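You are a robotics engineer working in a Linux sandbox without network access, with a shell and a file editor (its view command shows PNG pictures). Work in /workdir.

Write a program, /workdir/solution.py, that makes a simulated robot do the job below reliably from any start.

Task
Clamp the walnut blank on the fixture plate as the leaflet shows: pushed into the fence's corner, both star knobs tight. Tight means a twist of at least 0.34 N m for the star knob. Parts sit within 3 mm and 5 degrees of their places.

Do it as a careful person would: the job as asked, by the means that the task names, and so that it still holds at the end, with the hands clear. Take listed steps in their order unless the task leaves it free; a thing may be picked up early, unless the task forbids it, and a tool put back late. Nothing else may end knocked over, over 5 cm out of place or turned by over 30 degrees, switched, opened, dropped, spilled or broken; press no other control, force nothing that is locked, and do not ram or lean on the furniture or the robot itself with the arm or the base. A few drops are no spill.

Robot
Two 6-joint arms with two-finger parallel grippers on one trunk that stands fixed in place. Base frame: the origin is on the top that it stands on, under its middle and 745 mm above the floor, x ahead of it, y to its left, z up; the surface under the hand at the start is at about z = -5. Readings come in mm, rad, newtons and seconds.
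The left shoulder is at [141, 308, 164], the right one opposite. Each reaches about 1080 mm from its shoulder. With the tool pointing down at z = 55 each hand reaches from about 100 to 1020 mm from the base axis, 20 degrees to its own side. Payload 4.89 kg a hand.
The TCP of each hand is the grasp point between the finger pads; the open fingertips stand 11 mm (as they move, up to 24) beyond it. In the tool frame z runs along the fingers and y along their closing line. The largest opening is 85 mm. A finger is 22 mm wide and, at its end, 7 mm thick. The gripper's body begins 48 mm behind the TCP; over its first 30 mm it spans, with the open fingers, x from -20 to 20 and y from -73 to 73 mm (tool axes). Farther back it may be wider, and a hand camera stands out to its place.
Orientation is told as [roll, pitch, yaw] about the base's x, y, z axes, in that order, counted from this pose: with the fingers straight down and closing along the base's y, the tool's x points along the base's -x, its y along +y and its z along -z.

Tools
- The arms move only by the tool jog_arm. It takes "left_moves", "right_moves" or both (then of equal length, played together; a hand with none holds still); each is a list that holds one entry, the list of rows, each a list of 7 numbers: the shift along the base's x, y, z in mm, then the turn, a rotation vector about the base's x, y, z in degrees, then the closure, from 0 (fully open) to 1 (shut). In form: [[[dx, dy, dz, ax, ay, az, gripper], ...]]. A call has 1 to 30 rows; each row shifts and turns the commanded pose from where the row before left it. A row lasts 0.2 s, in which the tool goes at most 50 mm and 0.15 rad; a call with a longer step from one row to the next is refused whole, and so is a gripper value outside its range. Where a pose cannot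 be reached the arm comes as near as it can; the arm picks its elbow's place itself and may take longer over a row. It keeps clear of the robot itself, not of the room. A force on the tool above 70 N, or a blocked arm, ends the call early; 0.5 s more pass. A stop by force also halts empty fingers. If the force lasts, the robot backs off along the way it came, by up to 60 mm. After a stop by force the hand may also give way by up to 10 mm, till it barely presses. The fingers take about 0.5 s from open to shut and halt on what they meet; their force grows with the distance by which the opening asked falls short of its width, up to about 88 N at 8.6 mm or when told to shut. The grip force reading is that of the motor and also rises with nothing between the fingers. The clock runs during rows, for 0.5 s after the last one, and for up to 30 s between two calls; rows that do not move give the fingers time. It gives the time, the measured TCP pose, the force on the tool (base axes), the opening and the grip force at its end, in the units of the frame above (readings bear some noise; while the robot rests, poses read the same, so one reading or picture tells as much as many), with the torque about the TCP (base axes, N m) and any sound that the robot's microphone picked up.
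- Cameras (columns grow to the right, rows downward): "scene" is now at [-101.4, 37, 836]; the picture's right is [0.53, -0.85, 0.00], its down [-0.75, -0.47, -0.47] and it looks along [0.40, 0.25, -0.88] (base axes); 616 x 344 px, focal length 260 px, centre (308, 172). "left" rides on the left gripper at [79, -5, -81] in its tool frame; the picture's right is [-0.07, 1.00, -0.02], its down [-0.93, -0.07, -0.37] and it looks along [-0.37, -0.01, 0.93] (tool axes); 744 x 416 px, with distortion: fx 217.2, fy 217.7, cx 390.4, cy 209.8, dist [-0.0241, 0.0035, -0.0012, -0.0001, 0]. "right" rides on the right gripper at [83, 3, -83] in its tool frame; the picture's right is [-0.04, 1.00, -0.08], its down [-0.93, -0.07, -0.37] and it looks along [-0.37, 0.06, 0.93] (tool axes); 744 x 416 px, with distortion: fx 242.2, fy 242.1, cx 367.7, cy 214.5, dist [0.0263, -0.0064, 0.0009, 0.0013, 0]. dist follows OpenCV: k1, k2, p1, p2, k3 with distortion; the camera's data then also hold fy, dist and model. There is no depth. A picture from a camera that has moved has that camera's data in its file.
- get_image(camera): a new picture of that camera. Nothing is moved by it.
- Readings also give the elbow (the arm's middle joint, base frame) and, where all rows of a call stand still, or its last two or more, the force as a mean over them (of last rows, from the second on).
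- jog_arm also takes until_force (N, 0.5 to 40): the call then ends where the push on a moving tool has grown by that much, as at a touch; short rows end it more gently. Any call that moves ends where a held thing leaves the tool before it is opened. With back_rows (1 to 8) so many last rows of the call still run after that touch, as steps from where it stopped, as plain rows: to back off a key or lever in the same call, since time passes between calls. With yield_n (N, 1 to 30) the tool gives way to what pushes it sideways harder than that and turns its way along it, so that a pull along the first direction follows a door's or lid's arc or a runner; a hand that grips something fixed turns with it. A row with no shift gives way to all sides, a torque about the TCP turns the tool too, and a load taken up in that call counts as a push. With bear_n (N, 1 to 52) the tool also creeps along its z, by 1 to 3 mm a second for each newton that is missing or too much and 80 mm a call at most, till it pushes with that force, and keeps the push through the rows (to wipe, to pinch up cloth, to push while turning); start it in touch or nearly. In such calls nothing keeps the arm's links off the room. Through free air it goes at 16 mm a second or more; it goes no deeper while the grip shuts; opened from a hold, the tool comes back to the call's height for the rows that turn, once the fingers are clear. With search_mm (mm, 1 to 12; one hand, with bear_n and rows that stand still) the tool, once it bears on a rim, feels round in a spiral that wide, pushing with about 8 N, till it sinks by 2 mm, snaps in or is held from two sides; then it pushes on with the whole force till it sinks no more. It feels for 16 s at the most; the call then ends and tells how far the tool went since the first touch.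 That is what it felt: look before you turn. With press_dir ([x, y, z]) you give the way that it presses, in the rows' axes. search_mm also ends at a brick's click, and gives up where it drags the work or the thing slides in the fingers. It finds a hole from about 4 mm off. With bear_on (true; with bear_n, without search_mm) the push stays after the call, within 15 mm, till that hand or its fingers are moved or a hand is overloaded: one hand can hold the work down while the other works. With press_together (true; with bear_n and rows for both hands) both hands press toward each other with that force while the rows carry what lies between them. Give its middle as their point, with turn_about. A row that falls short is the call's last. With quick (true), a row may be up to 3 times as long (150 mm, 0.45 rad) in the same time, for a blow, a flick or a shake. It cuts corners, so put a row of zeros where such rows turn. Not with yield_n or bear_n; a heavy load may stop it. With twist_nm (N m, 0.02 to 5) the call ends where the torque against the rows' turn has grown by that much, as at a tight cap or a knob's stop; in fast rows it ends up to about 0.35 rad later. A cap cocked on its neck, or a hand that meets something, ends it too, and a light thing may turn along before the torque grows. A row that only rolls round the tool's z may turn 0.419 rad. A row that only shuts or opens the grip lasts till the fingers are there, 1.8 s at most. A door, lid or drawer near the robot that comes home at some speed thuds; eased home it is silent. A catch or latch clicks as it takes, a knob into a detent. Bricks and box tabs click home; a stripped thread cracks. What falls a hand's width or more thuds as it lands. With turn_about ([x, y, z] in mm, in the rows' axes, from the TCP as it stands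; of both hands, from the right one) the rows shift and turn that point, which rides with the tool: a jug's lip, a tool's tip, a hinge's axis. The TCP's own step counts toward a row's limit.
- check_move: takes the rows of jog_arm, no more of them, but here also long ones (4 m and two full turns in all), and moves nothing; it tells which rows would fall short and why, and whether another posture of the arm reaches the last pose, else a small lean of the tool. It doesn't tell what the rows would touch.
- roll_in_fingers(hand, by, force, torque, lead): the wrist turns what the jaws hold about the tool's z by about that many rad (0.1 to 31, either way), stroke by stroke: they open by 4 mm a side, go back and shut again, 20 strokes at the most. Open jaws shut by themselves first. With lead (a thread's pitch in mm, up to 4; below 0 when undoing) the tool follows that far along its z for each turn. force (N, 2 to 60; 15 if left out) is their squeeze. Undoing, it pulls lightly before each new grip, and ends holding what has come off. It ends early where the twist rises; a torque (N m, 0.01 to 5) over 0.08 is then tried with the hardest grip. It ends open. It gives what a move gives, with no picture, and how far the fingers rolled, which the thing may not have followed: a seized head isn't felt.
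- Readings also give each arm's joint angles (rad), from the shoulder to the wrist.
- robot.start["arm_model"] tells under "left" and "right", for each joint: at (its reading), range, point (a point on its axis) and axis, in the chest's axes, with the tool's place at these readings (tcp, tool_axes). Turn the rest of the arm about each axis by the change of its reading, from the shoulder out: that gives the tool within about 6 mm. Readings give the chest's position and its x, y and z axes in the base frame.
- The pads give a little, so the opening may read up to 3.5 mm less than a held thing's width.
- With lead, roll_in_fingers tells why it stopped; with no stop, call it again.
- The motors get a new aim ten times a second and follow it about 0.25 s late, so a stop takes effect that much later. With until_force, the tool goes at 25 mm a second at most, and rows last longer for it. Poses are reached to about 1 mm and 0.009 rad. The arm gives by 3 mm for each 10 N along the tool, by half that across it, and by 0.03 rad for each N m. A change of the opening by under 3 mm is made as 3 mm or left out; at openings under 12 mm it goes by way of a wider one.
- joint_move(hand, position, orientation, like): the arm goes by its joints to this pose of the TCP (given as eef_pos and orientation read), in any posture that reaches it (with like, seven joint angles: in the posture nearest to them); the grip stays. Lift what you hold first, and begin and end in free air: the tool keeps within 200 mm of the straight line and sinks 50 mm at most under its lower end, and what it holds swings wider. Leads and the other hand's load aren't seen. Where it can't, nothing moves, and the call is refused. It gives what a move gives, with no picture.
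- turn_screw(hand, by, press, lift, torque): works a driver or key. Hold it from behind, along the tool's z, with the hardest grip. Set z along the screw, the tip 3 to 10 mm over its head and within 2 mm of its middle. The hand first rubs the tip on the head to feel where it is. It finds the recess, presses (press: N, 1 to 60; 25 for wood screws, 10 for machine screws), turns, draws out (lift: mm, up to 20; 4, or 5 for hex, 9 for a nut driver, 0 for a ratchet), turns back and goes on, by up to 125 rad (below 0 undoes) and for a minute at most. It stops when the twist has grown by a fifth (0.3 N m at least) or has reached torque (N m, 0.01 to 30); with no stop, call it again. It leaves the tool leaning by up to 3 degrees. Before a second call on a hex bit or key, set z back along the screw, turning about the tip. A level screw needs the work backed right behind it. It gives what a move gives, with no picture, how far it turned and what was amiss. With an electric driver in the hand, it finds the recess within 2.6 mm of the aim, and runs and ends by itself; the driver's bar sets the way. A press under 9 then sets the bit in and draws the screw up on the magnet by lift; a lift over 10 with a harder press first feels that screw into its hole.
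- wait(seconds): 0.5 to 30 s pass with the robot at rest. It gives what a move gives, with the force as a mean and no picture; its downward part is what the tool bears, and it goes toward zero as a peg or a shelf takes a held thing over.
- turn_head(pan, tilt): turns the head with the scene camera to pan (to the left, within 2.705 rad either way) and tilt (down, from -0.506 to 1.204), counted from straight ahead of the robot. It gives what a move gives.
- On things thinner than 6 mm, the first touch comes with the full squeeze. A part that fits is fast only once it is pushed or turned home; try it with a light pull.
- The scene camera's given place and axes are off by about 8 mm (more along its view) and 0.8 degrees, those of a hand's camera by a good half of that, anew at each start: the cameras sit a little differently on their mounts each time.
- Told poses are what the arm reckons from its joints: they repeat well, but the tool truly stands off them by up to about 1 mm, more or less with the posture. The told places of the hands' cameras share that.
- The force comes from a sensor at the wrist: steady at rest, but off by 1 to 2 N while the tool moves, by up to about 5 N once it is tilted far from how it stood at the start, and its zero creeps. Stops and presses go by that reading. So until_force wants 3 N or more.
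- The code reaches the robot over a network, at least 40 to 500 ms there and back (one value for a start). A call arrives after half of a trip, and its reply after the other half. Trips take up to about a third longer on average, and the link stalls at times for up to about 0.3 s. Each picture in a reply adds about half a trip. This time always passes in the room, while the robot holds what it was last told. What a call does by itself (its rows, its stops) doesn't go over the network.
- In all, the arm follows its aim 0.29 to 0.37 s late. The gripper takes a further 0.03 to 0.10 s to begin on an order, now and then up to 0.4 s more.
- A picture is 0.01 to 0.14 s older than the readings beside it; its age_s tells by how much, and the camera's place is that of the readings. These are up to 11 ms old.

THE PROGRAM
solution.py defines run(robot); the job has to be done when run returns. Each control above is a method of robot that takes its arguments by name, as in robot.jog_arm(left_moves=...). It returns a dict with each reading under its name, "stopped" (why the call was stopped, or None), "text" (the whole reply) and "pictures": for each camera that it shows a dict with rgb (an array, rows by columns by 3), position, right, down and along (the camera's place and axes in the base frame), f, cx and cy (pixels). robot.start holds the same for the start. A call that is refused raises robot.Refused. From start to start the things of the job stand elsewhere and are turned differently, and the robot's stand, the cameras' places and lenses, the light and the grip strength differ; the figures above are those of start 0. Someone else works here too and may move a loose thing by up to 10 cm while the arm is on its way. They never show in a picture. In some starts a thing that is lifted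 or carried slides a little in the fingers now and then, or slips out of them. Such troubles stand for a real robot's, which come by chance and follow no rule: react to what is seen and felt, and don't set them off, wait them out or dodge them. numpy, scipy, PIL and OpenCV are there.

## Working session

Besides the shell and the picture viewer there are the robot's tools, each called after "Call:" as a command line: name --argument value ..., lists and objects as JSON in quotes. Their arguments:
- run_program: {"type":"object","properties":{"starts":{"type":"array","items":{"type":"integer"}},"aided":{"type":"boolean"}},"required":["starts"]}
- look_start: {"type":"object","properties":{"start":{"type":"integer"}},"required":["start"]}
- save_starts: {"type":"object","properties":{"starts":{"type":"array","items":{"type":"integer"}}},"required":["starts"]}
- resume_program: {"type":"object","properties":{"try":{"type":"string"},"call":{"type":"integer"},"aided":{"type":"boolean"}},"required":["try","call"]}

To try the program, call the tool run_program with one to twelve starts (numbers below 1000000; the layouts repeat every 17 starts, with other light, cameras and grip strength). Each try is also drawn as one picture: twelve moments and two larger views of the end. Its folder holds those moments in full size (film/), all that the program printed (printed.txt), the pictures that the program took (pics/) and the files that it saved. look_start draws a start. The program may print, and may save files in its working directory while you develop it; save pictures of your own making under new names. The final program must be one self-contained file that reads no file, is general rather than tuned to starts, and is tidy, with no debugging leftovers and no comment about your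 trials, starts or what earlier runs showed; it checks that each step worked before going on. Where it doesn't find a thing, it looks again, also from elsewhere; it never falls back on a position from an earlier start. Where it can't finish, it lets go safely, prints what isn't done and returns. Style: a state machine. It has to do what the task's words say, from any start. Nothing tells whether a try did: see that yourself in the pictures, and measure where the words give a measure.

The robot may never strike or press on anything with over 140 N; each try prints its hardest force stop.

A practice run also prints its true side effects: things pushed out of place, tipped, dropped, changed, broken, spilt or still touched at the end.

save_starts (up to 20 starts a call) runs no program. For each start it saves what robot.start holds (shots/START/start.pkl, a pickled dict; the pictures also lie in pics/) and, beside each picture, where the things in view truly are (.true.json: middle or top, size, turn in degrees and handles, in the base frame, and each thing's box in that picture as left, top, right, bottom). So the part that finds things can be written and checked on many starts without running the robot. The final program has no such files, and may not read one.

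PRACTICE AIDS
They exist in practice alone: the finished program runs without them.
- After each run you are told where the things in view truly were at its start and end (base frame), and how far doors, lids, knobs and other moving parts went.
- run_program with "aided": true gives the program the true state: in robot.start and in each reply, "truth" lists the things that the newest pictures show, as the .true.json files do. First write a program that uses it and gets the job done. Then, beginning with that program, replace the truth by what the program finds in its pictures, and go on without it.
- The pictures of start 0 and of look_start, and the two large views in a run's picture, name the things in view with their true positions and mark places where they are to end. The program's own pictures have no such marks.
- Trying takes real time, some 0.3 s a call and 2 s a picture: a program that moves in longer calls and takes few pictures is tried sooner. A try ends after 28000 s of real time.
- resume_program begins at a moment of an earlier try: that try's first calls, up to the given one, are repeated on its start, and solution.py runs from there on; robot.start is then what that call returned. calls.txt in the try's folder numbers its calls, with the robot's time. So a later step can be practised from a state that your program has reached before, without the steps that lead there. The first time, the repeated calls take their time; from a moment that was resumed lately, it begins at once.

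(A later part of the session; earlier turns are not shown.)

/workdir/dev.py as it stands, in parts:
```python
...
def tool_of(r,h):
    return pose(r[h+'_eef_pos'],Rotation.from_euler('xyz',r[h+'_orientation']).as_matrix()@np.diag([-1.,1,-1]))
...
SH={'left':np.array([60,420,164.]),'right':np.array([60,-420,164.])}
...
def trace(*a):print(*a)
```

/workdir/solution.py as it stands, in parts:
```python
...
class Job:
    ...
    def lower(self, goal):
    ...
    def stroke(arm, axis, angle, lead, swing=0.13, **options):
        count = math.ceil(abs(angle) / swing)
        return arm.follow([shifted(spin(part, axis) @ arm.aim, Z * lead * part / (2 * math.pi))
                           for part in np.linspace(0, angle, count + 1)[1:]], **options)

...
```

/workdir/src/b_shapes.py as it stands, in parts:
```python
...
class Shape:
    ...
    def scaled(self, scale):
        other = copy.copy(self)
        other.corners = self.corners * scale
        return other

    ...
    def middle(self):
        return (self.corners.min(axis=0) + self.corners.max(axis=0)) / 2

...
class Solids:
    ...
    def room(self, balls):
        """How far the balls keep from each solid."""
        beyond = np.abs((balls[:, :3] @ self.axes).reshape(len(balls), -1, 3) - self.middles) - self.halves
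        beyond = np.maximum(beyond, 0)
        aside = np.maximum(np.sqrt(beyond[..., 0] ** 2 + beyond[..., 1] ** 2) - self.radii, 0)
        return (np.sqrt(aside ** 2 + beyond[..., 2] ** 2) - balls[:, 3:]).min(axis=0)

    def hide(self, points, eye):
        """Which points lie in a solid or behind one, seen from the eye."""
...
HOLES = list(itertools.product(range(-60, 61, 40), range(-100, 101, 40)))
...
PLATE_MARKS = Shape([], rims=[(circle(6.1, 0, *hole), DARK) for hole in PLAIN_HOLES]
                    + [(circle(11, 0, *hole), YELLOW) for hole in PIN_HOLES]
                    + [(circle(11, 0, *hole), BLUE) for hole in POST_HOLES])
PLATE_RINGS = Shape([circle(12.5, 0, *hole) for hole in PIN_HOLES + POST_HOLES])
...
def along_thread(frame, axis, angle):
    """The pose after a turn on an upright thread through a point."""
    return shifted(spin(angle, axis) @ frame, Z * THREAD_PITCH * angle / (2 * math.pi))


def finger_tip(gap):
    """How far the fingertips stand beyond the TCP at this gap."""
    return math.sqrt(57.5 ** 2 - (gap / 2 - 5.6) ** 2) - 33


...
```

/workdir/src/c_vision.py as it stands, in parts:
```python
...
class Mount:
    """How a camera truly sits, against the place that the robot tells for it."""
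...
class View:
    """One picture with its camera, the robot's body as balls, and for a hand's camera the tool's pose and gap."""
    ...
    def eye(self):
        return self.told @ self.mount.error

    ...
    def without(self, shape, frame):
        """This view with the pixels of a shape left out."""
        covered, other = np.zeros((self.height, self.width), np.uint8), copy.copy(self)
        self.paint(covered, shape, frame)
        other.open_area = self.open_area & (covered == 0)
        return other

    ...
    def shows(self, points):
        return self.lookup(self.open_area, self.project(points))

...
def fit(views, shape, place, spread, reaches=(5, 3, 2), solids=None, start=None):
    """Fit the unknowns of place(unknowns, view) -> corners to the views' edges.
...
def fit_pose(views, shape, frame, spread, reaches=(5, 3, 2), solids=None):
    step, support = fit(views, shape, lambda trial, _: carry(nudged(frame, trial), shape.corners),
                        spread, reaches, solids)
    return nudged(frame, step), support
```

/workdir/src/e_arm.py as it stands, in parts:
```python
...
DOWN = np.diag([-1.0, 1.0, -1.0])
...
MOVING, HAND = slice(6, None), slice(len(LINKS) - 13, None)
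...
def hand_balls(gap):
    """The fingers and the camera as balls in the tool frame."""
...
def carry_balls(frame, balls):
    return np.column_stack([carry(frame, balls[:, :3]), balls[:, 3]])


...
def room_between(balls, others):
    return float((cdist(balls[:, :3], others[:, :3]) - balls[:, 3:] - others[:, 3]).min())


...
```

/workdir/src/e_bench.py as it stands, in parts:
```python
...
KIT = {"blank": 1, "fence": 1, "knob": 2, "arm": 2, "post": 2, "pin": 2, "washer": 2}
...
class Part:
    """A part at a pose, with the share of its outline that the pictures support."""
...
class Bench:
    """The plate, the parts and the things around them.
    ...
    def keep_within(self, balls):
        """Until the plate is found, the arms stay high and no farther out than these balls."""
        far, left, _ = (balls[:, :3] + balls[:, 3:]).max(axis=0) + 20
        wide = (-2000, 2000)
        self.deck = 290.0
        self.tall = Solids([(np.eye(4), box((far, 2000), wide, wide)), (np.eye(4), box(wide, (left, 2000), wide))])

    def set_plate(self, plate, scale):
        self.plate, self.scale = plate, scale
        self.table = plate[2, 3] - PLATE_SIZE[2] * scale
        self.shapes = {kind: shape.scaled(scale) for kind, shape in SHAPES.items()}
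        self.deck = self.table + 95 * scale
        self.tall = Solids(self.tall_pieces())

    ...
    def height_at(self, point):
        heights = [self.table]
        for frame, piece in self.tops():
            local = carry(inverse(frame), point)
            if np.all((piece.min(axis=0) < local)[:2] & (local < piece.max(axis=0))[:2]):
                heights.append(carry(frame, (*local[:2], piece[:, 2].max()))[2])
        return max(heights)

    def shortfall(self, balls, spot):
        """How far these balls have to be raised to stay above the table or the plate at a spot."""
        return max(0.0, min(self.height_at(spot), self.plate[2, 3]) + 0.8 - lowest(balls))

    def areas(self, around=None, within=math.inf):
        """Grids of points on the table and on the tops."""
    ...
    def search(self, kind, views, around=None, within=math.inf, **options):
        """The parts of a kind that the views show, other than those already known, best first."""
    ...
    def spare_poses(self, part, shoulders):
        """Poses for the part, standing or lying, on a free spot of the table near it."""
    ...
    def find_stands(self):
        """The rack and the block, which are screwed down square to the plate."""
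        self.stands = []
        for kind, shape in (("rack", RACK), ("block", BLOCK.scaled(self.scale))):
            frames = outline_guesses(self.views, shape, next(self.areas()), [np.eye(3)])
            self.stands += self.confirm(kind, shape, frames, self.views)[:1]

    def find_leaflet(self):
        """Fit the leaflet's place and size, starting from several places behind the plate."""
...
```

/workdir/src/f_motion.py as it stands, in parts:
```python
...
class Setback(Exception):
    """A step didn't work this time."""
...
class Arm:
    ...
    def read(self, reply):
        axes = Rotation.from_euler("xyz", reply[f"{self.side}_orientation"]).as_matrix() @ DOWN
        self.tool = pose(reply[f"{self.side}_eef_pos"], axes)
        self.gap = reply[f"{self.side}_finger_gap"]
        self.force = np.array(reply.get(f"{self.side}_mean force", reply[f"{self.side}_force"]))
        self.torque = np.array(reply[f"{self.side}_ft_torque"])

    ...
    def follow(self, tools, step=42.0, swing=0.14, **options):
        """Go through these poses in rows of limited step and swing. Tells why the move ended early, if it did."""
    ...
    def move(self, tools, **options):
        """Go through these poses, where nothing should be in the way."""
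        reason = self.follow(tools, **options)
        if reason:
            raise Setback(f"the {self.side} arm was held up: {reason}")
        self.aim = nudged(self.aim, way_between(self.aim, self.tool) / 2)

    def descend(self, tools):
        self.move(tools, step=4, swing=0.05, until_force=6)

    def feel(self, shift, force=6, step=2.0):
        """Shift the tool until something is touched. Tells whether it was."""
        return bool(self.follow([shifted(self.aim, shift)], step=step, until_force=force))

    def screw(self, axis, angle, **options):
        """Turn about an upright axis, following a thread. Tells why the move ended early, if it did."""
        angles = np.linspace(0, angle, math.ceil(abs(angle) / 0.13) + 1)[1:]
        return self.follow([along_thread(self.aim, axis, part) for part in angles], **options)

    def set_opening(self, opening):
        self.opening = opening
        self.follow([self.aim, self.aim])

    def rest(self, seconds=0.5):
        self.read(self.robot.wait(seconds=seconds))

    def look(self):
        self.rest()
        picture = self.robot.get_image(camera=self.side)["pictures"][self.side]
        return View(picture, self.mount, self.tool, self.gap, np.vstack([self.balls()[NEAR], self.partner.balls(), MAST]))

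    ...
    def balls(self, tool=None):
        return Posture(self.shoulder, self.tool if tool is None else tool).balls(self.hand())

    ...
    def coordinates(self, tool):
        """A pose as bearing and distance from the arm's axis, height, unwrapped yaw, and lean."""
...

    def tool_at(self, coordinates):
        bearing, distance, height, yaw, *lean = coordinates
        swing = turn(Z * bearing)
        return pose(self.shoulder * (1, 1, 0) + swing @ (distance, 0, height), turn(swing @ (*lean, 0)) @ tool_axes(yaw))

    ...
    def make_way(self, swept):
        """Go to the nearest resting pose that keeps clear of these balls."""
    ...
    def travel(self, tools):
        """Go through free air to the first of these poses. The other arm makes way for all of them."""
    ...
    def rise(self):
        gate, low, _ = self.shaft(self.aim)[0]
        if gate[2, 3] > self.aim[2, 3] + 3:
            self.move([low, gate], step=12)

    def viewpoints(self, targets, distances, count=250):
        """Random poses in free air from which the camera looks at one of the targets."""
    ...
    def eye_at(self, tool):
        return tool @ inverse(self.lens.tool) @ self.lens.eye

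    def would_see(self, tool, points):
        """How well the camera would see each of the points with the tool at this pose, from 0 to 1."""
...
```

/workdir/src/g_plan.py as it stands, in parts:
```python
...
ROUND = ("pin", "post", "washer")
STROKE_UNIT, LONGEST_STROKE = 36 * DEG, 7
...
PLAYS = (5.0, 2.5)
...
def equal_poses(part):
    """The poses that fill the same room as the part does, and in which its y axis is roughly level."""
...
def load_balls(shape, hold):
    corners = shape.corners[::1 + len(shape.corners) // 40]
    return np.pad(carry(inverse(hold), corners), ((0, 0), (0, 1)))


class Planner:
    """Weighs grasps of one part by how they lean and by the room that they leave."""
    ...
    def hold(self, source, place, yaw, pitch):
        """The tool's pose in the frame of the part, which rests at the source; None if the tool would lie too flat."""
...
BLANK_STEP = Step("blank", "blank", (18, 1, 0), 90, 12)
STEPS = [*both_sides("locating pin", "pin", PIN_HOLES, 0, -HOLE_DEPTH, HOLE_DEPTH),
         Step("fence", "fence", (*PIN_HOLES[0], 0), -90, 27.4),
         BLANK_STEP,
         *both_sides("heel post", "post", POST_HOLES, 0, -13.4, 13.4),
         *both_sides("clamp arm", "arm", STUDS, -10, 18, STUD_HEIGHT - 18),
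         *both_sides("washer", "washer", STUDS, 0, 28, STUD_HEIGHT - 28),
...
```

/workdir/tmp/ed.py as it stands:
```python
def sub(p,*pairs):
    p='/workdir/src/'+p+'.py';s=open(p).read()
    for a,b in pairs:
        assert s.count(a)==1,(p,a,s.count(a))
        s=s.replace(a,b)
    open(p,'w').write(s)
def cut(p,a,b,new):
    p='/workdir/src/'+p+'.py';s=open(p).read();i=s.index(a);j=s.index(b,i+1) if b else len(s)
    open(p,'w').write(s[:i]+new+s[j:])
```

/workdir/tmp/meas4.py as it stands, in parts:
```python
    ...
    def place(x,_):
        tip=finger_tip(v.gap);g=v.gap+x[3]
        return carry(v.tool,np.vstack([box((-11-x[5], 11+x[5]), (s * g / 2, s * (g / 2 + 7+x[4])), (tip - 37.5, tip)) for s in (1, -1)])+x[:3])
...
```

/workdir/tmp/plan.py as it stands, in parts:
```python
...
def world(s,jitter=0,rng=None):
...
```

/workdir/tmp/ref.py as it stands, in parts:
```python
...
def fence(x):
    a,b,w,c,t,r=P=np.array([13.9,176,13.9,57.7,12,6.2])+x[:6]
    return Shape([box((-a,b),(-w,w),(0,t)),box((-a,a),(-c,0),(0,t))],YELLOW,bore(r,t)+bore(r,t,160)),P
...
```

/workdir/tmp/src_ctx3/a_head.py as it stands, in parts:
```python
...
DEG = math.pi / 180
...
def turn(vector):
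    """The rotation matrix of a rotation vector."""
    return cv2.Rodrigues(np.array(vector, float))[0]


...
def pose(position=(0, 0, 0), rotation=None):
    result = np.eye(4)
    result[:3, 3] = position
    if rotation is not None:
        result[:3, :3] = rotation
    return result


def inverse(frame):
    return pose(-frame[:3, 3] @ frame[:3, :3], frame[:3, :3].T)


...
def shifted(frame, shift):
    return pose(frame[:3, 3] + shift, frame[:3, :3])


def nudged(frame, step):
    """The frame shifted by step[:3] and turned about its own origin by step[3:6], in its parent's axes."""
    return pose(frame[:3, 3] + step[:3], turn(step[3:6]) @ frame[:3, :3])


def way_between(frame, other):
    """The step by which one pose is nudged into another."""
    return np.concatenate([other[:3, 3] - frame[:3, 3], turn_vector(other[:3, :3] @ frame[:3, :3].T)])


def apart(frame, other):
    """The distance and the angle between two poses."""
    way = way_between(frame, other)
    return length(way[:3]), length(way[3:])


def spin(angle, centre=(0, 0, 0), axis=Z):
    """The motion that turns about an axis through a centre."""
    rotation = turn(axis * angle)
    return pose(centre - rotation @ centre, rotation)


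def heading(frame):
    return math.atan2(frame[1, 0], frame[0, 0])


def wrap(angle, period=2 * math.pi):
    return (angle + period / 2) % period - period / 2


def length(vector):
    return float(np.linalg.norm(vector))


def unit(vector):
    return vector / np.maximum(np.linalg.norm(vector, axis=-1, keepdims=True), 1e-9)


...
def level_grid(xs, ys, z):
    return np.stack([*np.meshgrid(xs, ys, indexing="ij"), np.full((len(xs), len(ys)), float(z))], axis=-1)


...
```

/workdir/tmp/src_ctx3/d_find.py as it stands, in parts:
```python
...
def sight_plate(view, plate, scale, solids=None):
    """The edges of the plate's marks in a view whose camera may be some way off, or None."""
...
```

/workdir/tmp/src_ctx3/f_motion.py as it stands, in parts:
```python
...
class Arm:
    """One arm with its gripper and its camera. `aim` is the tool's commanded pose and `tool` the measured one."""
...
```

```bash
cd /workdir && cat > src/g_scout.py <<'E'
# ---------------------------------------------------------------- looking around

def most_unlike(features, count, first):
    """The indices of so many rows that differ most from each other."""
    unlike, chosen = cdist(features, features), [first]
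    while len(chosen) < min(count, len(features)):
        chosen.append(int(unlike[chosen].min(axis=0).argmax()))
    return chosen


class Scout:
    """Uses the hands' cameras to find the plate and the parts."""

    def __init__(self, bench, arms):
        self.bench, self.arms = bench, arms
        self.chance = np.random.default_rng(0)

    @property
    def ready_arms(self):
        return [arm for arm in self.arms if arm.mount.calibrated]

    def look_from(self, arm, tools):
        """Views from those of the poses that the arm gets to."""
        for tool in tools:
            try:
                arm.rise()
                arm.travel([tool])
            except Setback as setback:
                trace("look_from", setback)
                continue
            self.bench.views.append(arm.look())
            yield self.bench.views[-1]

    def scan(self, arms, points, need, distances, least):
        """Views, each from where most is seen of what still needs seeing, as long as that is worth the least."""
        pool = [(arm, tool, arm.would_see(tool, points)) for arm in arms
                for tool in arm.viewpoints(self.chance.choice(points, 250, p=need / need.sum()), distances)]
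        while pool:
            gains = [need @ seen * (1 - np.dot(apart(arm.tool, tool), (2e-4, 0.03))) for arm, tool, seen in pool]
            if max(gains) < least:
                return
            arm, tool, seen = pool.pop(int(np.argmax(gains)))
            for view in self.look_from(arm, [tool]):
                need = need * (1 - 0.8 * seen * view.shows(points))
                yield view

    def close_views(self, point, count=3, distances=(100, 220)):
        """Views of a point from unlike sides."""
        solids, points = self.bench.solids(), point[None]

        def pool(arm):
            return arm, [tool for tool in arm.viewpoints(points, distances) if arm.would_see(tool, points)[0] > 0.9
                         and not solids.hide(points + 25 * Z, arm.eye_at(tool)[:3, 3])[0]]

        arm, tools = max(map(pool, self.ready_arms), key=lambda choice: len(choice[1]))
        if not tools:
            return []
        sights = np.array([arm.eye_at(tool)[:3, 3] - point for tool in tools])
        chosen = most_unlike(unit(sights), count, int(np.linalg.norm(sights, axis=1).argmin()))
        return list(self.look_from(arm, sorted((tools[index] for index in chosen), key=arm.winding)))

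    def find_plate(self, first_views):
        points = level_grid(np.arange(150, 500, 40), np.arange(-500, 650, 40), 0).reshape(-1, 3)
        further = self.scan(self.arms, points, 1 + np.clip(points[:, 1] / 50, 0, 4), (330, 420), 2)
        return next(filter(None, map(find_plate, itertools.chain(first_views, itertools.islice(further, 10)))), None)

    def plate_viewpoints(self, arm):
        """Poses from which the arm's camera sees the plate."""
        holes = carry(self.bench.plate, np.pad(HOLES, ((0, 0), (0, 1))) * self.bench.scale)
        return [tool for tool in arm.viewpoints(holes, (100, 280)) if arm.would_see(tool, holes).mean() > 0.8]

    def calibrate(self, arm, tools):
        """Find how the arm's camera sits, from unlike ones of these poses. The first camera also measures the plate."""
        bench = self.bench
        features = [(tool[:3] * (120, 60, 250, 1) * [[1], [1], [1.5]]).ravel() for tool in tools]
        highest = int(np.argmax([tool[2, 3] for tool in tools]))
        first, *rest = (tools[index] for index in most_unlike(features, 12, highest))
        leading = not arm.partner.mount.calibrated
        spread = [15, 15, 15, 0.002, 0.002, 0.05, 0.05] if leading else [0.5, 0.5, 0.5, 0.001, 0.001, 0.001, 0]
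        contours, plate, scale = [], bench.plate, bench.scale
        for view in self.look_from(arm, [first, *sorted(rest[:6], key=arm.winding), *rest[6:]]):
            contour = sight_plate(view, *(not contours and find_plate(view) or (plate, scale)))
            if contour:
                contours.append(contour)
                arm.mount.error, plate, scale = calibrate(contours, bench.plate, bench.scale, spread)
            if len(contours) == 7:
                break
        arm.mount.calibrated = len(contours) >= 4
        trace("calibrated", arm.side, len(tools), len(contours), way_between(np.eye(4), arm.mount.error) * (1, 1, 1, 57, 57, 57), plate[:3, 3], round(scale, 4))
        if leading and arm.mount.calibrated:
            bench.set_plate(plate, scale)

    def table_points(self):
        points = next(self.bench.areas())[10::20, 10::20].reshape(-1, 3)
        return points[~self.bench.tall.hide(points + Z, self.bench.plate[:3, 3] + 1e4 * Z)]

    def survey(self):
        """Look over the table and list what stands on it."""
        bench, points = self.bench, self.table_points()
        need = np.prod([1 - 0.8 * view.shows(points) * (np.linalg.norm(points - view.eye[:3, 3], axis=1) < 380)
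                        for view in bench.views], axis=0)
        bench.find_leaflet()
        list(itertools.islice(self.scan(self.ready_arms, points, need, (200, 300), 12), 7))
        bench.find_leaflet()
        bench.loose = []
        bench.find_stands()
        for kind, count in KIT.items():
            bench.loose += bench.search(kind, bench.views)[:count]
        trace("survey", len(bench.views), bench.leaflet and round(bench.leaflet.support, 2), *("%s %.2f" % (p.kind, p.merit) for p in bench.stands + bench.loose))

    def examine(self, kind, point):
        """The part of this kind that close views show near a point, or None."""
        views = self.close_views(point)
        found = self.bench.search(kind, views, point, 60, least=0.58, may_lean=True) if len(views) > 1 else []
        trace("examine", kind, point, len(views), *("%s %.2f %.0f" % (p.middle, p.merit, math.acos(min(1, p.frame[2, 2])) / DEG) for p in found))
        return found[0] if found else None

    def look_for(self, kind, around):
        """A part of this kind, found in new views that begin around a point; or None."""
        points, views, examined = self.table_points(), [], []
        need = 1 + 30 * np.exp(-np.linalg.norm((points - around)[:, :2], axis=1) / 90)
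        for view in itertools.islice(self.scan(self.ready_arms, points, need, (170, 290), 2), 14):
            views.append(view)
            hints = [hint for hint in self.bench.search(kind, views, around, 90 * len(views), least=0.25)
                     if all(length(hint.middle - point) > 30 for point in examined)]
            trace("look_for", kind, len(views), *("%s %.2f" % (p.middle.round(), p.merit) for p in hints[:3]))
            if hints:
                examined.append(max(hints, key=lambda hint: hint.merit - length(hint.middle - around) / 1000).middle)
                part = self.examine(kind, examined[-1])
                if part:
                    return part
        return None


E
cat > src/h_job.py <<'E'
# ---------------------------------------------------------------- the job

class State(Enum):
    FIND_PLATE = auto()
    CALIBRATE = auto()
    SURVEY = auto()
    CHOOSE = auto()
    LOOK_FOR = auto()
    PLAN = auto()
    DRAG = auto()
    APPROACH = auto()
    PICK = auto()
    SET_ASIDE = auto()
    CARRY = auto()
    INSERT = auto()
    PUSH_HOME = auto()
    START_THREAD = auto()
    RELEASE = auto()
    CHECK = auto()
    RECHECK = auto()
    RETAKE_BLANK = auto()
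    RUN_DOWN = auto()
    TIGHTEN = auto()
    INSPECT = auto()
    RECOVER = auto()
    PARK = auto()
    DONE = auto()


PATIENCE = 16  # Setbacks that are borne within one step.
SQUEEZE, TURNING_SQUEEZES = 7.0, (3.0, 5.0, 8.0)  # How far the opening asked lies under a held part's width.
SNUG_TWIST, TIGHT_TWIST = 0.2, 0.6  # N m; the latter leaves a margin over the 0.34 that is asked.


class Job:
    """The state machine. Each state has a method of its name that returns the next state or raises a Setback."""

    def __init__(self, robot):
        self.robot, self.bench = robot, Bench()
        self.arms = left, right = Arm(robot, "left", self.bench), Arm(robot, "right", self.bench)
        left.partner, right.partner = right, left
        self.scout = Scout(self.bench, self.arms)
        self.to_fit, self.to_run_down, self.to_tighten = list(STEPS), [], []
        self.grasp = None
        self.held = None  # The pose of the held part in the tool's frame.
        self.aside = False  # Whether the held part goes to the table instead of its seat.
        self.lost_at = None  # Where a part that has to be found again was last known.
        self.setbacks = self.misses = self.slips = 0

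    @property
    def step(self):
        return self.to_fit[0]

    @property
    def arm(self):
        return self.grasp.arm

    @property
    def goal(self):
        """The tool's pose that puts the held part at its target."""
        return self.grasp.target @ inverse(self.held)

    def usable_arms(self):
        """The arms whose camera is calibrated, the one that worked last first."""
        return sorted(self.scout.ready_arms, key=lambda arm: self.grasp is not None and arm is not self.arm)

    def run(self):
        state = State.FIND_PLATE
        while state is not State.DONE and self.setbacks < PATIENCE + 8:
            try:
                trace("--", state.name, self.step.name if self.to_fit else "")
                state = getattr(self, state.name.lower())()
            except (Setback, self.robot.Refused) as setback:
                trace("SETBACK", setback)
                print(f"{state.name}: {setback}")
                self.setbacks += 1
                state = State.RECOVER
        for step in self.to_fit:
            print(f"Not done: the {step.name} isn't fitted.")
        for step in self.to_run_down + self.to_tighten:
            print(f"Not done: the {step.name} isn't tight.")

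    # ------------------------------------------------------------ getting to know the bench

    def find_plate(self):
        body = np.vstack([arm.balls() for arm in self.arms])
        self.bench.keep_within(body)
        scene = View(self.robot.start["pictures"]["scene"], Mount(), body=body)
        found = self.scout.find_plate([] if self.setbacks else [arm.lens for arm in self.arms] + [scene])
        if not found:
            raise Setback("the fixture plate isn't found")
        plate, scale = found
        self.bench.set_plate(pose(plate[:3, 3], turn(Z * heading(plate))), scale)
        return State.CALIBRATE

    def calibrate(self):
        pools = [(arm, self.scout.plate_viewpoints(arm)) for arm in self.arms]
        for arm, tools in sorted(pools, key=lambda pool: -len(pool[1])):
            if tools:
                self.scout.calibrate(arm, tools)
        self.bench.views = [view for view in self.bench.views if view.mount.calibrated]
        if not self.scout.ready_arms:
            raise Setback("no hand camera sees the plate well")
        return State.SURVEY

    def survey(self):
        self.scout.survey()
        return State.CHOOSE

    def choose(self):
        if self.lost_at is not None:
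            return State.LOOK_FOR
        if self.to_run_down:
            return State.RUN_DOWN
        if self.to_fit:
            return State.PLAN
        return State.TIGHTEN if self.to_tighten else State.INSPECT

    def look_for(self):
        part = self.scout.look_for(self.step.kind, self.bench.plate[:3, 3] if self.lost_at is None else self.lost_at)
        self.lost_at = None
        if not part:
            self.setbacks += 3
            raise Setback(f"the {self.step.name} isn't found")
        self.bench.loose.append(part)
        return State.CHOOSE

    # ------------------------------------------------------------ taking a part

    def plan(self):
        """Choose a part and a grasp. One that lies on the plate goes first; an awkward one is first set aside."""
        bench, step, arms = self.bench, self.step, self.usable_arms()
        parts = [part for part in bench.loose if part.kind == step.kind]
        parts = [part for part in parts if bench.height_at(part.middle) > bench.plate[2, 3] - 1] or parts
        if not parts:
            return State.LOOK_FOR
        for aside, play in itertools.product((False, True), PLAYS):
            grasps = []
            for part in parts:
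                targets = bench.spare_poses(part, [arm.shoulder for arm in self.arms]) if aside else step.targets(bench)
                grasps.append(Planner(bench, part, play).grasp(arms, targets, step.kind == "knob" and not aside))
            if any(grasps):
                self.grasp, self.aside = min(filter(None, grasps), key=attrgetter("cost")), aside
                trace("grasp", self.arm.side, round(self.grasp.cost, 1), round(math.acos(min(1, -self.grasp.hold[2, 2])) / DEG), self.grasp.part.middle, aside, play)
                return State.APPROACH
        dragging = Planner(bench, parts[0]).dragging(arms)
        if not dragging:
            self.lose(parts[0])
            raise Setback(f"there is no room to take the {step.name}")
        self.grasp = dragging
        return State.DRAG

    def drag(self):
        """Draw a part away from what hems it in, with the shut fingers on its top."""
        grasp, arm = self.grasp, self.arm
        _, low, tool = self.go_over(grasp.source @ grasp.hold)
        self.lose(grasp.part)
        arm.descend([low, shifted(tool, 4 * Z)])
        arm.feel(-8 * Z, force=4, step=0.7)
        arm.feel((grasp.target - grasp.source)[:3, 3], force=15)
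        raise Setback(f"the {self.step.name} had to be drawn clear")

    def go_over(self, tool, to_turn=False):
        """Travel to the deck above a pose of the grasp. Returns the poses that lead down from there."""
        grasp, arm = self.grasp, self.arm
        if self.held is None:
            arm.opening = grasp.opening
        shaft, _ = arm.shaft(tool)
        turning = Planner(self.bench, grasp.part).sweep(arm, tool, grasp.target[:3, 3]) if to_turn else []
        arm.travel(shaft + turning)
        return shaft

    def lose(self, part):
        self.bench.loose.remove(part)
        self.lost_at = part.middle

    def sight(self):
        """Fit the part that is to be taken to a new view. Tells whether it lies about where the grasp expects it."""
        grasp, part = self.grasp, self.grasp.part
        spread = [3, 3, 0, 0, 0, 0 if part.kind in ROUND and part.upright else 0.1]
        frame, support = fit_pose([self.arm.look()], part.shape, grasp.source, spread, solids=self.bench.solids([part]))
        trace("sight", part.kind, round(support, 2), way_between(grasp.source, frame) * (1, 1, 1, 57, 57, 57))
        if support > 0.36:
            part.frame = grasp.source = frame
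        return support > 0.36

    def approach(self):
        tool = self.go_over(self.grasp.source @ self.grasp.hold)[-1]
        if not self.sight():
            self.bench.bumps.append((self.arm.side, tool))
            self.lose(self.grasp.part)
            raise Setback(f"the {self.step.name} isn't where it was")
        return State.PICK

    def reach_down(self):
        """Bring the open fingers down around the part. A later grasp keeps off this pose, should this one fail."""
        tool = self.grasp.source @ self.grasp.hold
        self.bench.bumps.append((self.arm.side, tool))
        self.arm.follow(self.arm.shaft(tool)[0], step=4, swing=0.05, until_force=6)
        if self.arm.tool[2, 3] > tool[2, 3] + 2.2:
            raise Setback("the fingers met something on their way down")

    def pick(self):
        grasp, arm = self.grasp, self.arm
        self.lose(grasp.part)
        self.reach_down()
        if not self.sight():
            raise Setback(f"the {self.step.name} isn't between the fingers")
        tool = grasp.source @ grasp.hold
        if apart(tool, arm.tool)[0] > 1.2:
            arm.follow([tool], step=2, until_force=6)
        arm.set_opening(grasp.width - SQUEEZE)
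        trace("closed", round(arm.gap - grasp.width, 2), way_between(tool, arm.tool) * (1, 1, 1, 57, 57, 57), arm.force)
        if not -4 < arm.gap - grasp.width < 1.5:
            raise Setback(f"the fingers don't hold the {self.step.name}")
        unshifted = way_between(np.eye(4), inverse(arm.tool) @ tool) * (1, 0, 1, 0, 1, 0)
        self.held, self.misses = nudged(np.eye(4), unshifted) @ inverse(grasp.hold), 0
        self.bench.bumps.pop()
        arm.load = load_balls(grasp.part.shape, grasp.hold)
        arm.rise()
        return State.SET_ASIDE if self.aside else State.CARRY

    def check_grip(self):
        self.lost_at = carry(self.arm.tool @ self.held, self.grasp.part.shape.middle)
        if self.arm.gap < self.grasp.width - 4:
            self.held, self.arm.load = None, NO_LOAD
            raise Setback(f"the {self.step.name} slipped out")

    def let_go(self):
        self.arm.set_opening(self.grasp.opening)
        self.held, self.arm.load = None, NO_LOAD
        self.arm.rise()

    def set_aside(self):
        """Put the held part down on the table, to be found and taken anew."""
        self.go_over(self.goal)
        self.measure_held()
        self.arm.descend(self.arm.shaft(self.goal)[0][:2])
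        self.arm.feel(-22 * Z, force=4, step=1.5)
        self.check_grip()
        self.let_go()
        raise Setback(f"the {self.step.name} had to be set aside")

    # ------------------------------------------------------------ fitting a part

    def measure_held(self):
        """Find in a new view how the part sits in the fingers, where it may have slid. Returns the view."""
        view, bench, shape = self.arm.look(), self.bench, self.grasp.part.shape_on_plate
        self.check_grip()
        plain = view.without(PLATE_RINGS.scaled(bench.scale), bench.plate)
        pads = pose((0, 0, finger_tip(view.gap) - 6))
        corners = carry(inverse(pads) @ self.held, shape.corners)

        def attempt(spread, reaches, start=None):
            return fit([plain], shape, lambda trial, _: carry(view.tool @ nudged(pads, trial), corners),
                       spread, reaches, start=start)

        steady = attempt([0.5, 0.4, 0, 0, 0, 0.005], (3, 2))
        slid = max((attempt([1.5, 0.4, 4, 0, 0.15, 0.005], (8, 5, 3, 2, 2), np.array([0, 0, z, 0, lean, 0]))
                    for z in (0.0, 4.0) for lean in (0, -0.12, 0.12)), key=itemgetter(1))
        trace("held", round(steady[1], 2), steady[0] * (1, 1, 1, 57, 57, 57))
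        trace("slid", round(slid[1], 2), slid[0] * (1, 1, 1, 57, 57, 57))
        step, _ = slid if slid[1] > steady[1] + 0.13 else steady
        self.held = nudged(pads, step) @ inverse(pads) @ self.held
        return view

    def plate_shift(self, view):
        """The motion from where the plate is known to be to where this view shows it."""
        bench = self.bench
        plate, support = fit_pose([view], PLATE_MARKS.scaled(bench.scale), bench.plate, [1, 1, 0.5, 0, 0, 0.005],
                                  (4, 2), bench.solids())
        trace("plate", round(support, 2), way_between(bench.plate, plate) * (1, 1, 1, 57, 57, 57))
        return plate @ inverse(bench.plate) if support > 0.4 else np.eye(4)

    def carry(self):
        self.misses += 1
        self.go_over(self.goal, self.step.kind == "knob")
        self.measure_held()
        return State.INSERT

    def insert(self):
        """Lower the part to its target, feeling for the way in if it lands on a rim."""
        arm, step = self.arm, self.step
        entry = step.entry * self.bench.scale
        arm.descend([arm.shaft(self.goal)[0][0], shifted(self.goal, Z * (entry + 7))])
        goal = self.plate_shift(self.measure_held()) @ self.goal
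        arm.move([shifted(goal, Z * (entry + 4))], swing=0.05)
        short = self.bench.shortfall(carry_balls(goal, hand_balls(round(arm.gap))), self.grasp.target[:3, 3])
        bottom, deep_enough = goal[2, 3] + (short or -2.5), goal[2, 3] + short + (3 if step.kind == "knob" else 2)
        trace("above", way_between(goal, arm.tool) * (1, 1, 1, 57, 57, 57))
        arm.feel(Z * (bottom - arm.aim[2, 3]))
        trace("lower", way_between(goal, arm.tool) * (1, 1, 1, 57, 57, 57), arm.force)
        if arm.tool[2, 3] > deep_enough and step is not BLANK_STEP:
            arm.follow([arm.aim] * 3, search_mm=min(2 + self.misses, 5), bear_n=8)
            arm.feel(Z * min(bottom - arm.aim[2, 3], -1))
            trace("SEARCHED", way_between(goal, arm.tool) * (1, 1, 1, 57, 57, 57), arm.force)
        self.check_grip()
        if arm.tool[2, 3] > deep_enough:
            raise Setback(f"the {step.name} doesn't go home")
        return {"blank": State.PUSH_HOME, "knob": State.START_THREAD}.get(step.kind, State.RELEASE)

    def slide_into_corner(self):
        """Slide the held blank against both legs of the fence. Tells whether it met them."""
        along_x, along_y, _ = self.bench.plate[:3, :3].T
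        touches = [self.arm.feel(shift, step=0.7) for shift in (7 * along_x, 9 * along_y, 4 * along_x)]
        trace("slide", touches, self.arm.force)
        return all(touches[1:])

    def push_home(self):
        if not (self.slide_into_corner() or self.slide_into_corner()):
            raise Setback("the blank doesn't meet the fence")
        return State.RELEASE

    def start_thread(self):
        """Turn the knob on until a light pull shows that its thread has caught."""
        arm, axis = self.arm, self.grasp.target[:3, 3]
        sweep = max(len(Planner(self.bench, self.grasp.part).sweep(arm, arm.tool, axis)), 1) * STROKE_UNIT
        axis = (arm.tool @ self.held)[:3, 3]
        arm.follow([shifted(arm.aim, -1.5 * Z)])
        arm.screw(axis, -sweep, twist_nm=SNUG_TWIST)
        self.check_grip()
        start = arm.tool
        caught = arm.feel(5 * Z, force=4, step=0.7)
        trace("pull", caught, round(sweep / DEG), arm.tool[2, 3] - self.goal[2, 3], arm.force)
        if not caught:
            if sweep > 3 * STROKE_UNIT:
                raise Setback(f"the thread of the {self.step.name} doesn't catch")
            arm.follow([start], step=2)
        return State.RELEASE

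    def release(self):
        self.grasp.part.frame = self.arm.tool @ self.held
        self.let_go()
        return State.CHECK

    def measure_seated(self, step, part, views):
        """Where these views show a part that should be at its seat: its pose, its distance from the seat, support."""
        bench = self.bench
        seat, shift = step.seat(bench), self.plate_shift(views[0]) if len(views) == 1 else np.eye(4)
        starts = [seat]
        if step.kind == "knob":
            starts = [pose((*seat[:2, 3], part.frame[2, 3]), turn(Z * yaw * DEG)) for yaw in range(0, 72, 12)]
        spread = [2, 2, 0, 0, 0, 0 if step.kind in ROUND else 0.08]
        frame, support = max((fit_pose(views, part.shape_on_plate, shift @ start, spread, solids=bench.solids([part]))
                              for start in starts), key=itemgetter(1))
        frame = inverse(shift) @ frame
        trace("check", round(support, 2), (frame - seat)[:2, 3] @ bench.plate[:2, :2], step.name)
        return frame, length((frame - seat)[:2, 3]), support

    def accept(self, views, least):
        """Count the step as done, if these views show its part at its seat."""
        step, part = self.step, self.grasp.part
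        frame, distance, support = self.measure_seated(step, part, views)
        if support < least or distance > 2.5:
            return False
        part.frame = frame if step.kind == "knob" else step.seat(self.bench)
        self.bench.fitted[self.to_fit.pop(0)] = part
        if step.kind == "knob":
            self.to_run_down.append(step)
        self.progress()
        return True

    def progress(self):
        self.setbacks, self.lost_at, self.bench.bumps = 0, None, []

    def check(self):
        """See that the part sits in its place, and that the blank has stayed in its corner."""
        views, blank = [self.arm.look()], self.bench.fitted.get(BLANK_STEP)
        if not self.accept(views, 0.38):
            return State.RECHECK
        if blank and not self.to_tighten:
            frame, distance, support = self.measure_seated(BLANK_STEP, blank, views)
            if support > 0.45 and distance > 2:
                blank.frame = frame
                return State.RETAKE_BLANK
        return State.CHOOSE

    def recheck(self):
        views = self.scout.close_views(self.lost_at)
        if not (views and self.accept(views, 0.5)):
            raise Setback(f"the {self.step.name} isn't seen in its place")
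        return State.CHOOSE

    def retake_blank(self):
        blank = self.bench.fitted[BLANK_STEP]
        grasp = Planner(self.bench, blank, PLAYS[-1]).grasp(self.usable_arms(), equal_poses(blank))
        if not grasp:
            raise Setback("there is no room to push the blank back into its corner")
        self.grasp = grasp
        self.go_over(grasp.source @ grasp.hold)
        self.reach_down()
        self.arm.set_opening(grasp.width - TURNING_SQUEEZES[0])
        self.slide_into_corner()
        blank.frame = BLANK_STEP.seat(self.bench)
        self.let_go()
        return State.CHOOSE

    # ------------------------------------------------------------ the knobs

    def take_knob(self, step, firmly):
        """Bring the open fingers around a knob on its stud. Returns how far the hand can turn it in one stroke."""
        knob = self.bench.fitted[step]
        planner = Planner(self.bench, knob)
        for _ in range(3):
            grasp = planner.turning(self.usable_arms(), firmly)
            if not grasp:
                raise Setback(f"there is no room to turn the {step.name}")
            self.grasp = grasp
            tool = self.go_over(grasp.source @ grasp.hold, True)[-1]
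            frame, _, support = self.measure_seated(step, knob, [self.arm.look()])
            angle = wrap(heading(frame) - heading(knob.frame), 72 * DEG) if support > 0.4 else 0.0
            knob.frame, grasp.source = knob.frame @ spin(angle), grasp.source @ spin(angle)
            trace("turning", self.arm.side, round(angle / DEG), round(math.acos(min(1, -grasp.hold[2, 2])) / DEG))
            if abs(angle) < 6 * DEG:
                break
        self.reach_down()
        self.bench.bumps.pop()
        return len(planner.sweep(self.arm, tool, knob.frame[:3, 3])) * STROKE_UNIT

    def turn_knob(self, knob, angle, **options):
        """Turn the gripped knob. Tells why the turn ended early, if it did."""
        before, axis = self.arm.tool, knob.frame[:3, 3]
        reason = self.arm.screw(axis, angle, **options)
        turned = wrap(heading(self.arm.tool @ inverse(before)) - angle / 2) + angle / 2
        knob.frame = along_thread(knob.frame, axis, turned)
        return reason

    def run_down(self):
        """Turn a knob, stroke by stroke, until it sits snug on its washer."""
        step = self.to_run_down[0]
        sweep, knob = self.take_knob(step, False), self.bench.fitted[step]
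        grasp, arm = self.grasp, self.arm
        while knob.frame[2, 3] > step.seat(self.bench)[2, 3] - 3.5:
            idle, start = arm.force, knob.frame
            arm.set_opening(grasp.width - 4)
            reason = self.turn_knob(knob, -sweep, twist_nm=SNUG_TWIST)
            trace("stroke", reason and reason[-25:], round(arm.gap - grasp.width, 2), arm.force - idle, arm.torque, round(knob.frame[2, 3] - step.seat(self.bench)[2, 3], 1))
            knob.frame = shifted(knob.frame, np.clip(0.15 * (arm.force - idle), -0.7, 0.7) * (1, 1, 0))
            if reason and "torque" in reason:
                self.let_go()
                self.to_tighten.insert(0, self.to_run_down.pop(0))
                return State.CHOOSE
            if reason:
                raise Setback(f"the {step.name} stopped turning: {reason}")
            arm.set_opening(grasp.opening)
            grasp.source = shifted(grasp.source, (knob.frame - start)[:3, 3])
            arm.move([grasp.source @ spin(angle) @ grasp.hold for angle in np.linspace(-sweep, 0, 36)])
        knob.frame = shifted(knob.frame, 6 * Z)
        raise Setback(f"the {step.name} doesn't come down on its washer")

    def tighten(self):
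        """Turn a snug knob on in small steps until the wrist feels the twist. Pads that slip are squeezed harder."""
        step = self.to_tighten[0]
        sweep, knob = self.take_knob(step, True), self.bench.fitted[step]
        arm, twists = self.arm, []

        def twist():
            return arm.torque[2] + np.cross(arm.tool[:3, 3] - knob.frame[:3, 3], arm.force)[2] / 1000

        idle = twist()
        arm.set_opening(self.grasp.width - TURNING_SQUEEZES[min(self.slips, len(TURNING_SQUEEZES) - 1)])
        while len(twists) < 5 or np.median(twists[-5:]) < TIGHT_TWIST:
            if len(twists) >= 10 and np.median(twists[-5:]) < np.median(twists[-10:-5]) + 0.03:
                trace("TWISTS", round(arm.gap - self.grasp.width, 2), round(idle, 2), *np.round(twists, 2))
                if np.median(twists) < SNUG_TWIST / 2:
                    self.to_run_down.append(self.to_tighten.pop(0))
                    raise Setback(f"the {step.name} still turns freely")
                self.slips += 1
                raise Setback(f"the pads slip on the {step.name}")
            if len(twists) * 3 * DEG >= sweep or self.turn_knob(knob, -3 * DEG):
                raise Setback(f"the {step.name} needs a new grip")
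            twists.append(twist() - idle)
        trace("TWISTS", round(arm.gap - self.grasp.width, 2), round(idle, 2), *np.round(twists, 2))
        print(f"The {step.name} is tight at {np.median(twists[-5:]):.2f} N m.")
        self.to_tighten.pop(0)
        self.progress()
        self.let_go()
        return State.CHOOSE

    # ------------------------------------------------------------ ending, and getting over a setback

    def inspect(self):
        """Look over the finished work and tell of any part that is seen off its seat."""
        views = self.scout.close_views(self.bench.plate[:3, 3] + 20 * Z, 2, (160, 240))
        for step, part in self.bench.fitted.items() if views else ():
            _, distance, support = self.measure_seated(step, part, views)
            if support > 0.4 and distance > 3:
                print(f"Not done: the {step.name} sits {distance:.0f} mm off its place.")
        return State.PARK

    def recover(self):
        """Bring the hand back up to the deck, and decide how to go on."""
        patient = self.setbacks < PATIENCE
        if self.held is not None:
            self.check_grip()
            self.arm.rise()
            if self.aside or self.misses >= 3 or not patient:
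                self.grasp.target, self.aside = self.grasp.source, True
            return State.SET_ASIDE if self.aside else State.CARRY
        if self.grasp:
            self.let_go()
        if not patient:
            return State.PARK
        if not self.scout.ready_arms:
            return State.FIND_PLATE
        if self.misses and self.lost_at is not None:
            self.misses, part = 0, self.grasp.part
            part.frame = self.grasp.target
            if not self.aside and length((part.middle - self.lost_at)[:2]) < 15:
                return State.RECHECK
        return State.CHOOSE

    def park(self):
        for arm in self.arms:
            arm.rise()
        if self.bench.plate is not None:
            work = np.array([[*self.bench.plate[:3, 3], 170]])
            for arm in self.arms:
                if room_between(arm.balls()[HAND], work) < 0:
                    arm.make_way(work)
        return State.DONE


def run(robot):
    Job(robot).run()
E
cat > tmp/sim.py <<'E'
"""kinematic dry run of the job: no vision, no contact"""
import sys;A=sys.argv[1:];sys.argv=sys.argv[:1]
import dev;from dev import *
exec(open('/workdir/tmp/plan.py').read().split("if __name__")[0])
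class Refused(Exception):pass
class Bot(Fake):
    Refused=Refused
    def __init__(s,n):
        super().__init__(n);s.o=dict(s.start);s.T={h:tool_of(s.o,h) for h in SH};s.rows=0
    def check_move(s,**k):return {'text':'every row is in reach'}
    def wait(s,**k):return s.o
    def jog_arm(s,**k):
        h='left' if 'left_moves' in k else 'right'
        for r in k[h+'_moves'][0]:s.T[h]=nudged(s.T[h],np.r_[r[:3],np.multiply(r[3:6],DEG)]);s.rows+=1
        s.o.update({h+'_eef_pos':s.T[h][:3,3],h+'_orientation':Rotation.from_matrix(s.T[h][:3,:3]@DOWN).as_euler('xyz'),h+'_finger_gap':85.2*(1-r[6]),'stopped':None});return s.o
def dry(s,seed):
    b,_=world(s);r=Bot(s);j=Job(r);j.bench.__dict__.update(b.__dict__);b=j.bench;out=[];rng=np.random.default_rng(seed)
    dev.trace=lambda *a:out.append('!'+' '.join(map(str,a[1:]))[:40]) if a[0] in('NOTE travel','look_from') else None
    for a in j.arms:a.mount.calibrated=True;a.chance=rng;a.look=lambda:b.views[0]
    if seed:
        for p in b.loose:
            for _ in range(20):
                q=Part(p.kind,p.shape,nudged(p.frame,np.r_[rng.normal(size=2)*25,0,0,0,rng.uniform(-3,3)]))
                if p.kind!='washer' and b.solids([p]).room(np.pad(carry(q.frame,q.shape.corners),((0,0),(0,1)))).min()>22 and b.solids([p]).room(q.core).min()>22 and min(length((q.middle-x)[:2]) for x in SH.values())>108 and length(q.middle[:2])>90:p.frame=q.frame;break
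    for a in j.arms:
        T=j.scout.plate_viewpoints(a);list(j.scout.look_from(a,T[:5]+list(a.viewpoints(j.scout.table_points(),(200,300),12))[:3]))
    t0=time.time()
    while j.to_fit:
        st=j.step
        for _ in range(4):
            try:
                if j.plan() is not State.APPROACH or j.aside:out.append('!!ASIDE/DRAG '+st.kind+str(j.grasp.part.middle));b.loose.remove(j.grasp.part);break
                g=j.grasp;a=g.arm;j.held=None;a.load=NO_LOAD
                j.go_over(g.source@g.hold);a.move(a.shaft(g.source@g.hold)[0]);a.set_opening(g.width);j.held=inverse(g.hold);a.load=load_balls(g.part.shape,g.hold);a.rise()
                a.move(j.go_over(j.goal,st.kind=='knob'));j.let_go();b.loose.remove(g.part)
                out.append('%s%.0f/%d'%(a.side[0].upper(),g.cost,round(math.acos(min(1,-g.hold[2,2]))/DEG)));break
            except Setback as e:out.append('!!'+st.kind+' '+str(e))
        b.fitted[j.to_fit.pop(0)]=Part(st.kind,b.shapes[st.kind],st.seat(b));b.bumps=[]
    for st in STEPS[-2:]:
        for f in(0,1):
            P=Planner(b,b.fitted[st]);g=P.turning(j.usable_arms(),f)
            if not g:out.append('!!noturn');continue
            j.grasp=g;j.go_over(g.source@g.hold,True);out.append('%s*%d'%(g.arm.side[0],len(P.sweep(g.arm,g.source@g.hold,g.source[:3,3]))))
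    j.park()
    return '%d.%d %.0fs %s'%(s,seed,time.time()-t0,' '.join(out))
if __name__=='__main__':
    from multiprocessing import Pool
    for l in Pool(os.cpu_count()).starmap(dry,[(s,int(A[0])) for s in (map(int,A[1:]) if A[1:] else range(17))],1):print(l)
E
nproc; time ./py tmp/sim.py 0
```

```text
2multiprocessing.pool.RemoteTraceback: 
"""
Traceback (most recent call last):
  File "/workdir/tmp/sim.py", line 43, in dry
    j.grasp=g;j.go_over(g.source@g.hold,True);out.append('%s*%d'%(g.arm.side[0],len(P.sweep(g.arm,g.source@g.hold,g.source[:3,3]))))
              ~~~~~~~~~^^^^^^^^^^^^^^^^^^^^^^
  File "/workdir/src/h_job.py", line 170, in go_over
    arm.travel(shaft + turning)
    ~~~~~~~~~~^^^^^^^^^^^^^^^^^
  File "/workdir/src/f_motion.py", line 220, in travel
    raise Setback(f"the {self.side} arm has no free way")
dev.Setback: the right arm has no free way
"""

The above exception was the direct cause of the following exception:

Traceback (most recent call last):
  File "/workdir/tmp/sim.py", line 48, in <module>
    for l in Pool(os.cpu_count()).starmap(dry,[(s,int(A[0])) for s in (map(int,A[1:]) if A[1:] else range(17))],1):print(l)
             ~~~~~~~~~~~~~~~~~~~~~~~~~~~~^^^^^^^^^^^^^^^^^^^^^^^^^^^^^^^^^^^^^^^^^^^^^^^^^^^^^^^^^^^^^^^^^^^^^^^^^
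dev.Setback: the right arm has no free way

real	1m17.195s
user	2m21.541s
sys	0m0.670s
```

```bash
cd /workdir && cat > tmp/e1.py <<'E'
exec(open('/workdir/tmp/ed.py').read())
sub('f_motion',("    def tool_at(self","    def winding(self, tool):\n        return self.coordinates(tool)[3]\n\n    def tool_at(self"))
E
python3 tmp/e1.py; python3 - <<'E'
p='/workdir/tmp/sim.py';s=open(p).read()
s=s.replace("            j.grasp=g;j.go_over(g.source@g.hold,True);out.append(","            j.grasp=g\n            try:j.go_over(g.source@g.hold,True)\n            except Setback as e:out.append('!!'+str(e))\n            out.append(")
s=s.replace("out.append('!'+' '.join(map(str,a[1:]))[:40]) if a[0] in('NOTE travel','look_from') else None","out.append('!'+a[1][0]) if a[0]=='NOTE travel' else None").replace("out.append('!!'+st.kind+' '+str(e))","out.append('!!'+st.kind)").replace("'!!'+str(e)","'!!turn'")
open(p,'w').write(s)
E
time ./py tmp/sim.py 0
```

```text
0.0 5s !r !r !r L0/0 L0/0 L2/0 L2/0 L2/0 L3/8 L1/0 L1/0 L3/0 L3/0 L1/0 R7/16 l*7 l*7 l*7 l*7
1.0 5s !r !r !r L0/0 L0/0 L2/0 L2/0 L2/0 L16/35 L1/0 L3/0 L5/0 L5/0 L1/0 L1/0 l*7 l*7 l*7 l*7
2.0 4s !r !r !r L0/0 L1/8 L4/0 L4/16 L2/8 L4/16 L1/0 L1/8 L4/0 L4/0 L3/0 R8/16 l*7 l*7 l*7 l*7
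3.0 5s !r !r !r !r !r !r L3/16 L13/35 L3/0 L2/0 L2/0 L2/8 L1/0 L1/0 L7/0 L8/0 L1/0 L2/8 l*7 l*7 l*7 l*7
4.0 7s !r !r !r L0/0 L0/0 L3/0 L3/0 L2/8 L6/0 L1/0 L2/0 L3/0 L3/0 L2/8 L2/0 l*7 l*7 l*7 l*7
5.0 4s L0/0 L0/0 L4/0 L5/0 L2/0 L4/16 L0/0 L12/45 L3/0 L3/0 L1/0 L1/0 l*7 l*7 l*7 l*7
6.0 7s L0/0 R4/8 L5/0 L5/0 L2/8 L13/35 L1/0 !r !r !r !!arm !r !r !r !!arm R10/25 L5/0 L5/0 L3/0 R4/0 l*7 l*7 l*7 l*7
7.0 10s R1/0 !r !r !r !!pin !r !r !r !!pin L3/16 L5/0 !r !r !r !!blank !r !r !r !!blank !r !r !r !!blank !r !r !r !!blank R4/16 R4/0 R1/0 R5/8 R5/0 R5/0 R2/0 L3/0 r*7 r*7 r*7 r*7
8.0 10s R1/0 R3/16 L5/8 !r !r !r !!blank !r !r !r !!blank !r !r !r !!blank !l !l !l !!blank L1/0 L3/8 L1/0 L1/0 L6/0 L7/0 L1/0 L2/0 l*7 l*7 l*7 l*7
9.0 8s !r !r !r L4/25 !r !r !r !!pin L8/25 L7/8 L15/45 L6/25 R7/16 L6/16 L6/25 L7/16 L7/16 L7/25 !r !r !r !!knob L10/25 l*2 l*2 r*2 r*2
10.0 8s L1/0 R2/0 !r !r !r !!fence L3/0 !r !r !r !!blank !r !r !r !!blank !r !r !r !!blank !r !r !r !!blank R1/0 R1/0 R1/0 R2/0 R3/0 R3/0 R1/0 L13/25 r*7 r*7 r*7 r*7
11.0 7s L1/0 R4/8 L3/0 L7/16 L1/0 L2/0 L1/0 L1/0 L4/0 L4/0 L1/0 L1/0 l*7 l*7 l*7 l*7
12.0 5s L0/0 L0/0 L4/0 L4/0 L2/0 L3/16 L1/0 L1/0 L4/0 L5/0 L3/0 L5/25 l*7 l*7 l*7 l*7
13.0 8s L0/0 L0/0 L3/0 R7/0 R2/0 R4/0 R1/0 R12/8 L5/0 L4/0 L2/0 L2/0 l*7 l*7 l*7 l*7
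14.0 4s L0/0 L1/0 L5/0 L2/0 L2/0 L2/8 L1/0 L2/0 L3/0 L3/0 L1/0 L1/0 l*7 l*7 l*7 l*7
15.0 18s !r !r !r !r !r !r !r !r !r !r !r !r L2/16 !r R2/0 L11/35 !r !r !r !!blank !r !r !r !!blank !r !r !r !!blank !r !r !r !!blank !r !r !r !!post !r !r !r !!post L5/25 !r !r !r !!post R15/35 !r !r !r !!arm !r !r !r !!arm !r !r !r !!arm !r !r !r !!arm R3/0 !r !r !r !!washer !r !r !r !!washer L6/16 L4/0 !r !r !r !!knob L7/8 L8/0 r*5 !r !r !r !!turn r*7 l*7 l*7
16.0 7s L0/0 L0/0 L2/0 L3/0 L3/8 R6/8 L2/8 R4/0 L6/0 L6/0 L1/0 L2/0 l*7 l*7 l*7 l*7
real	1m16.280s
user	2m19.173s
sys	0m0.459s
```

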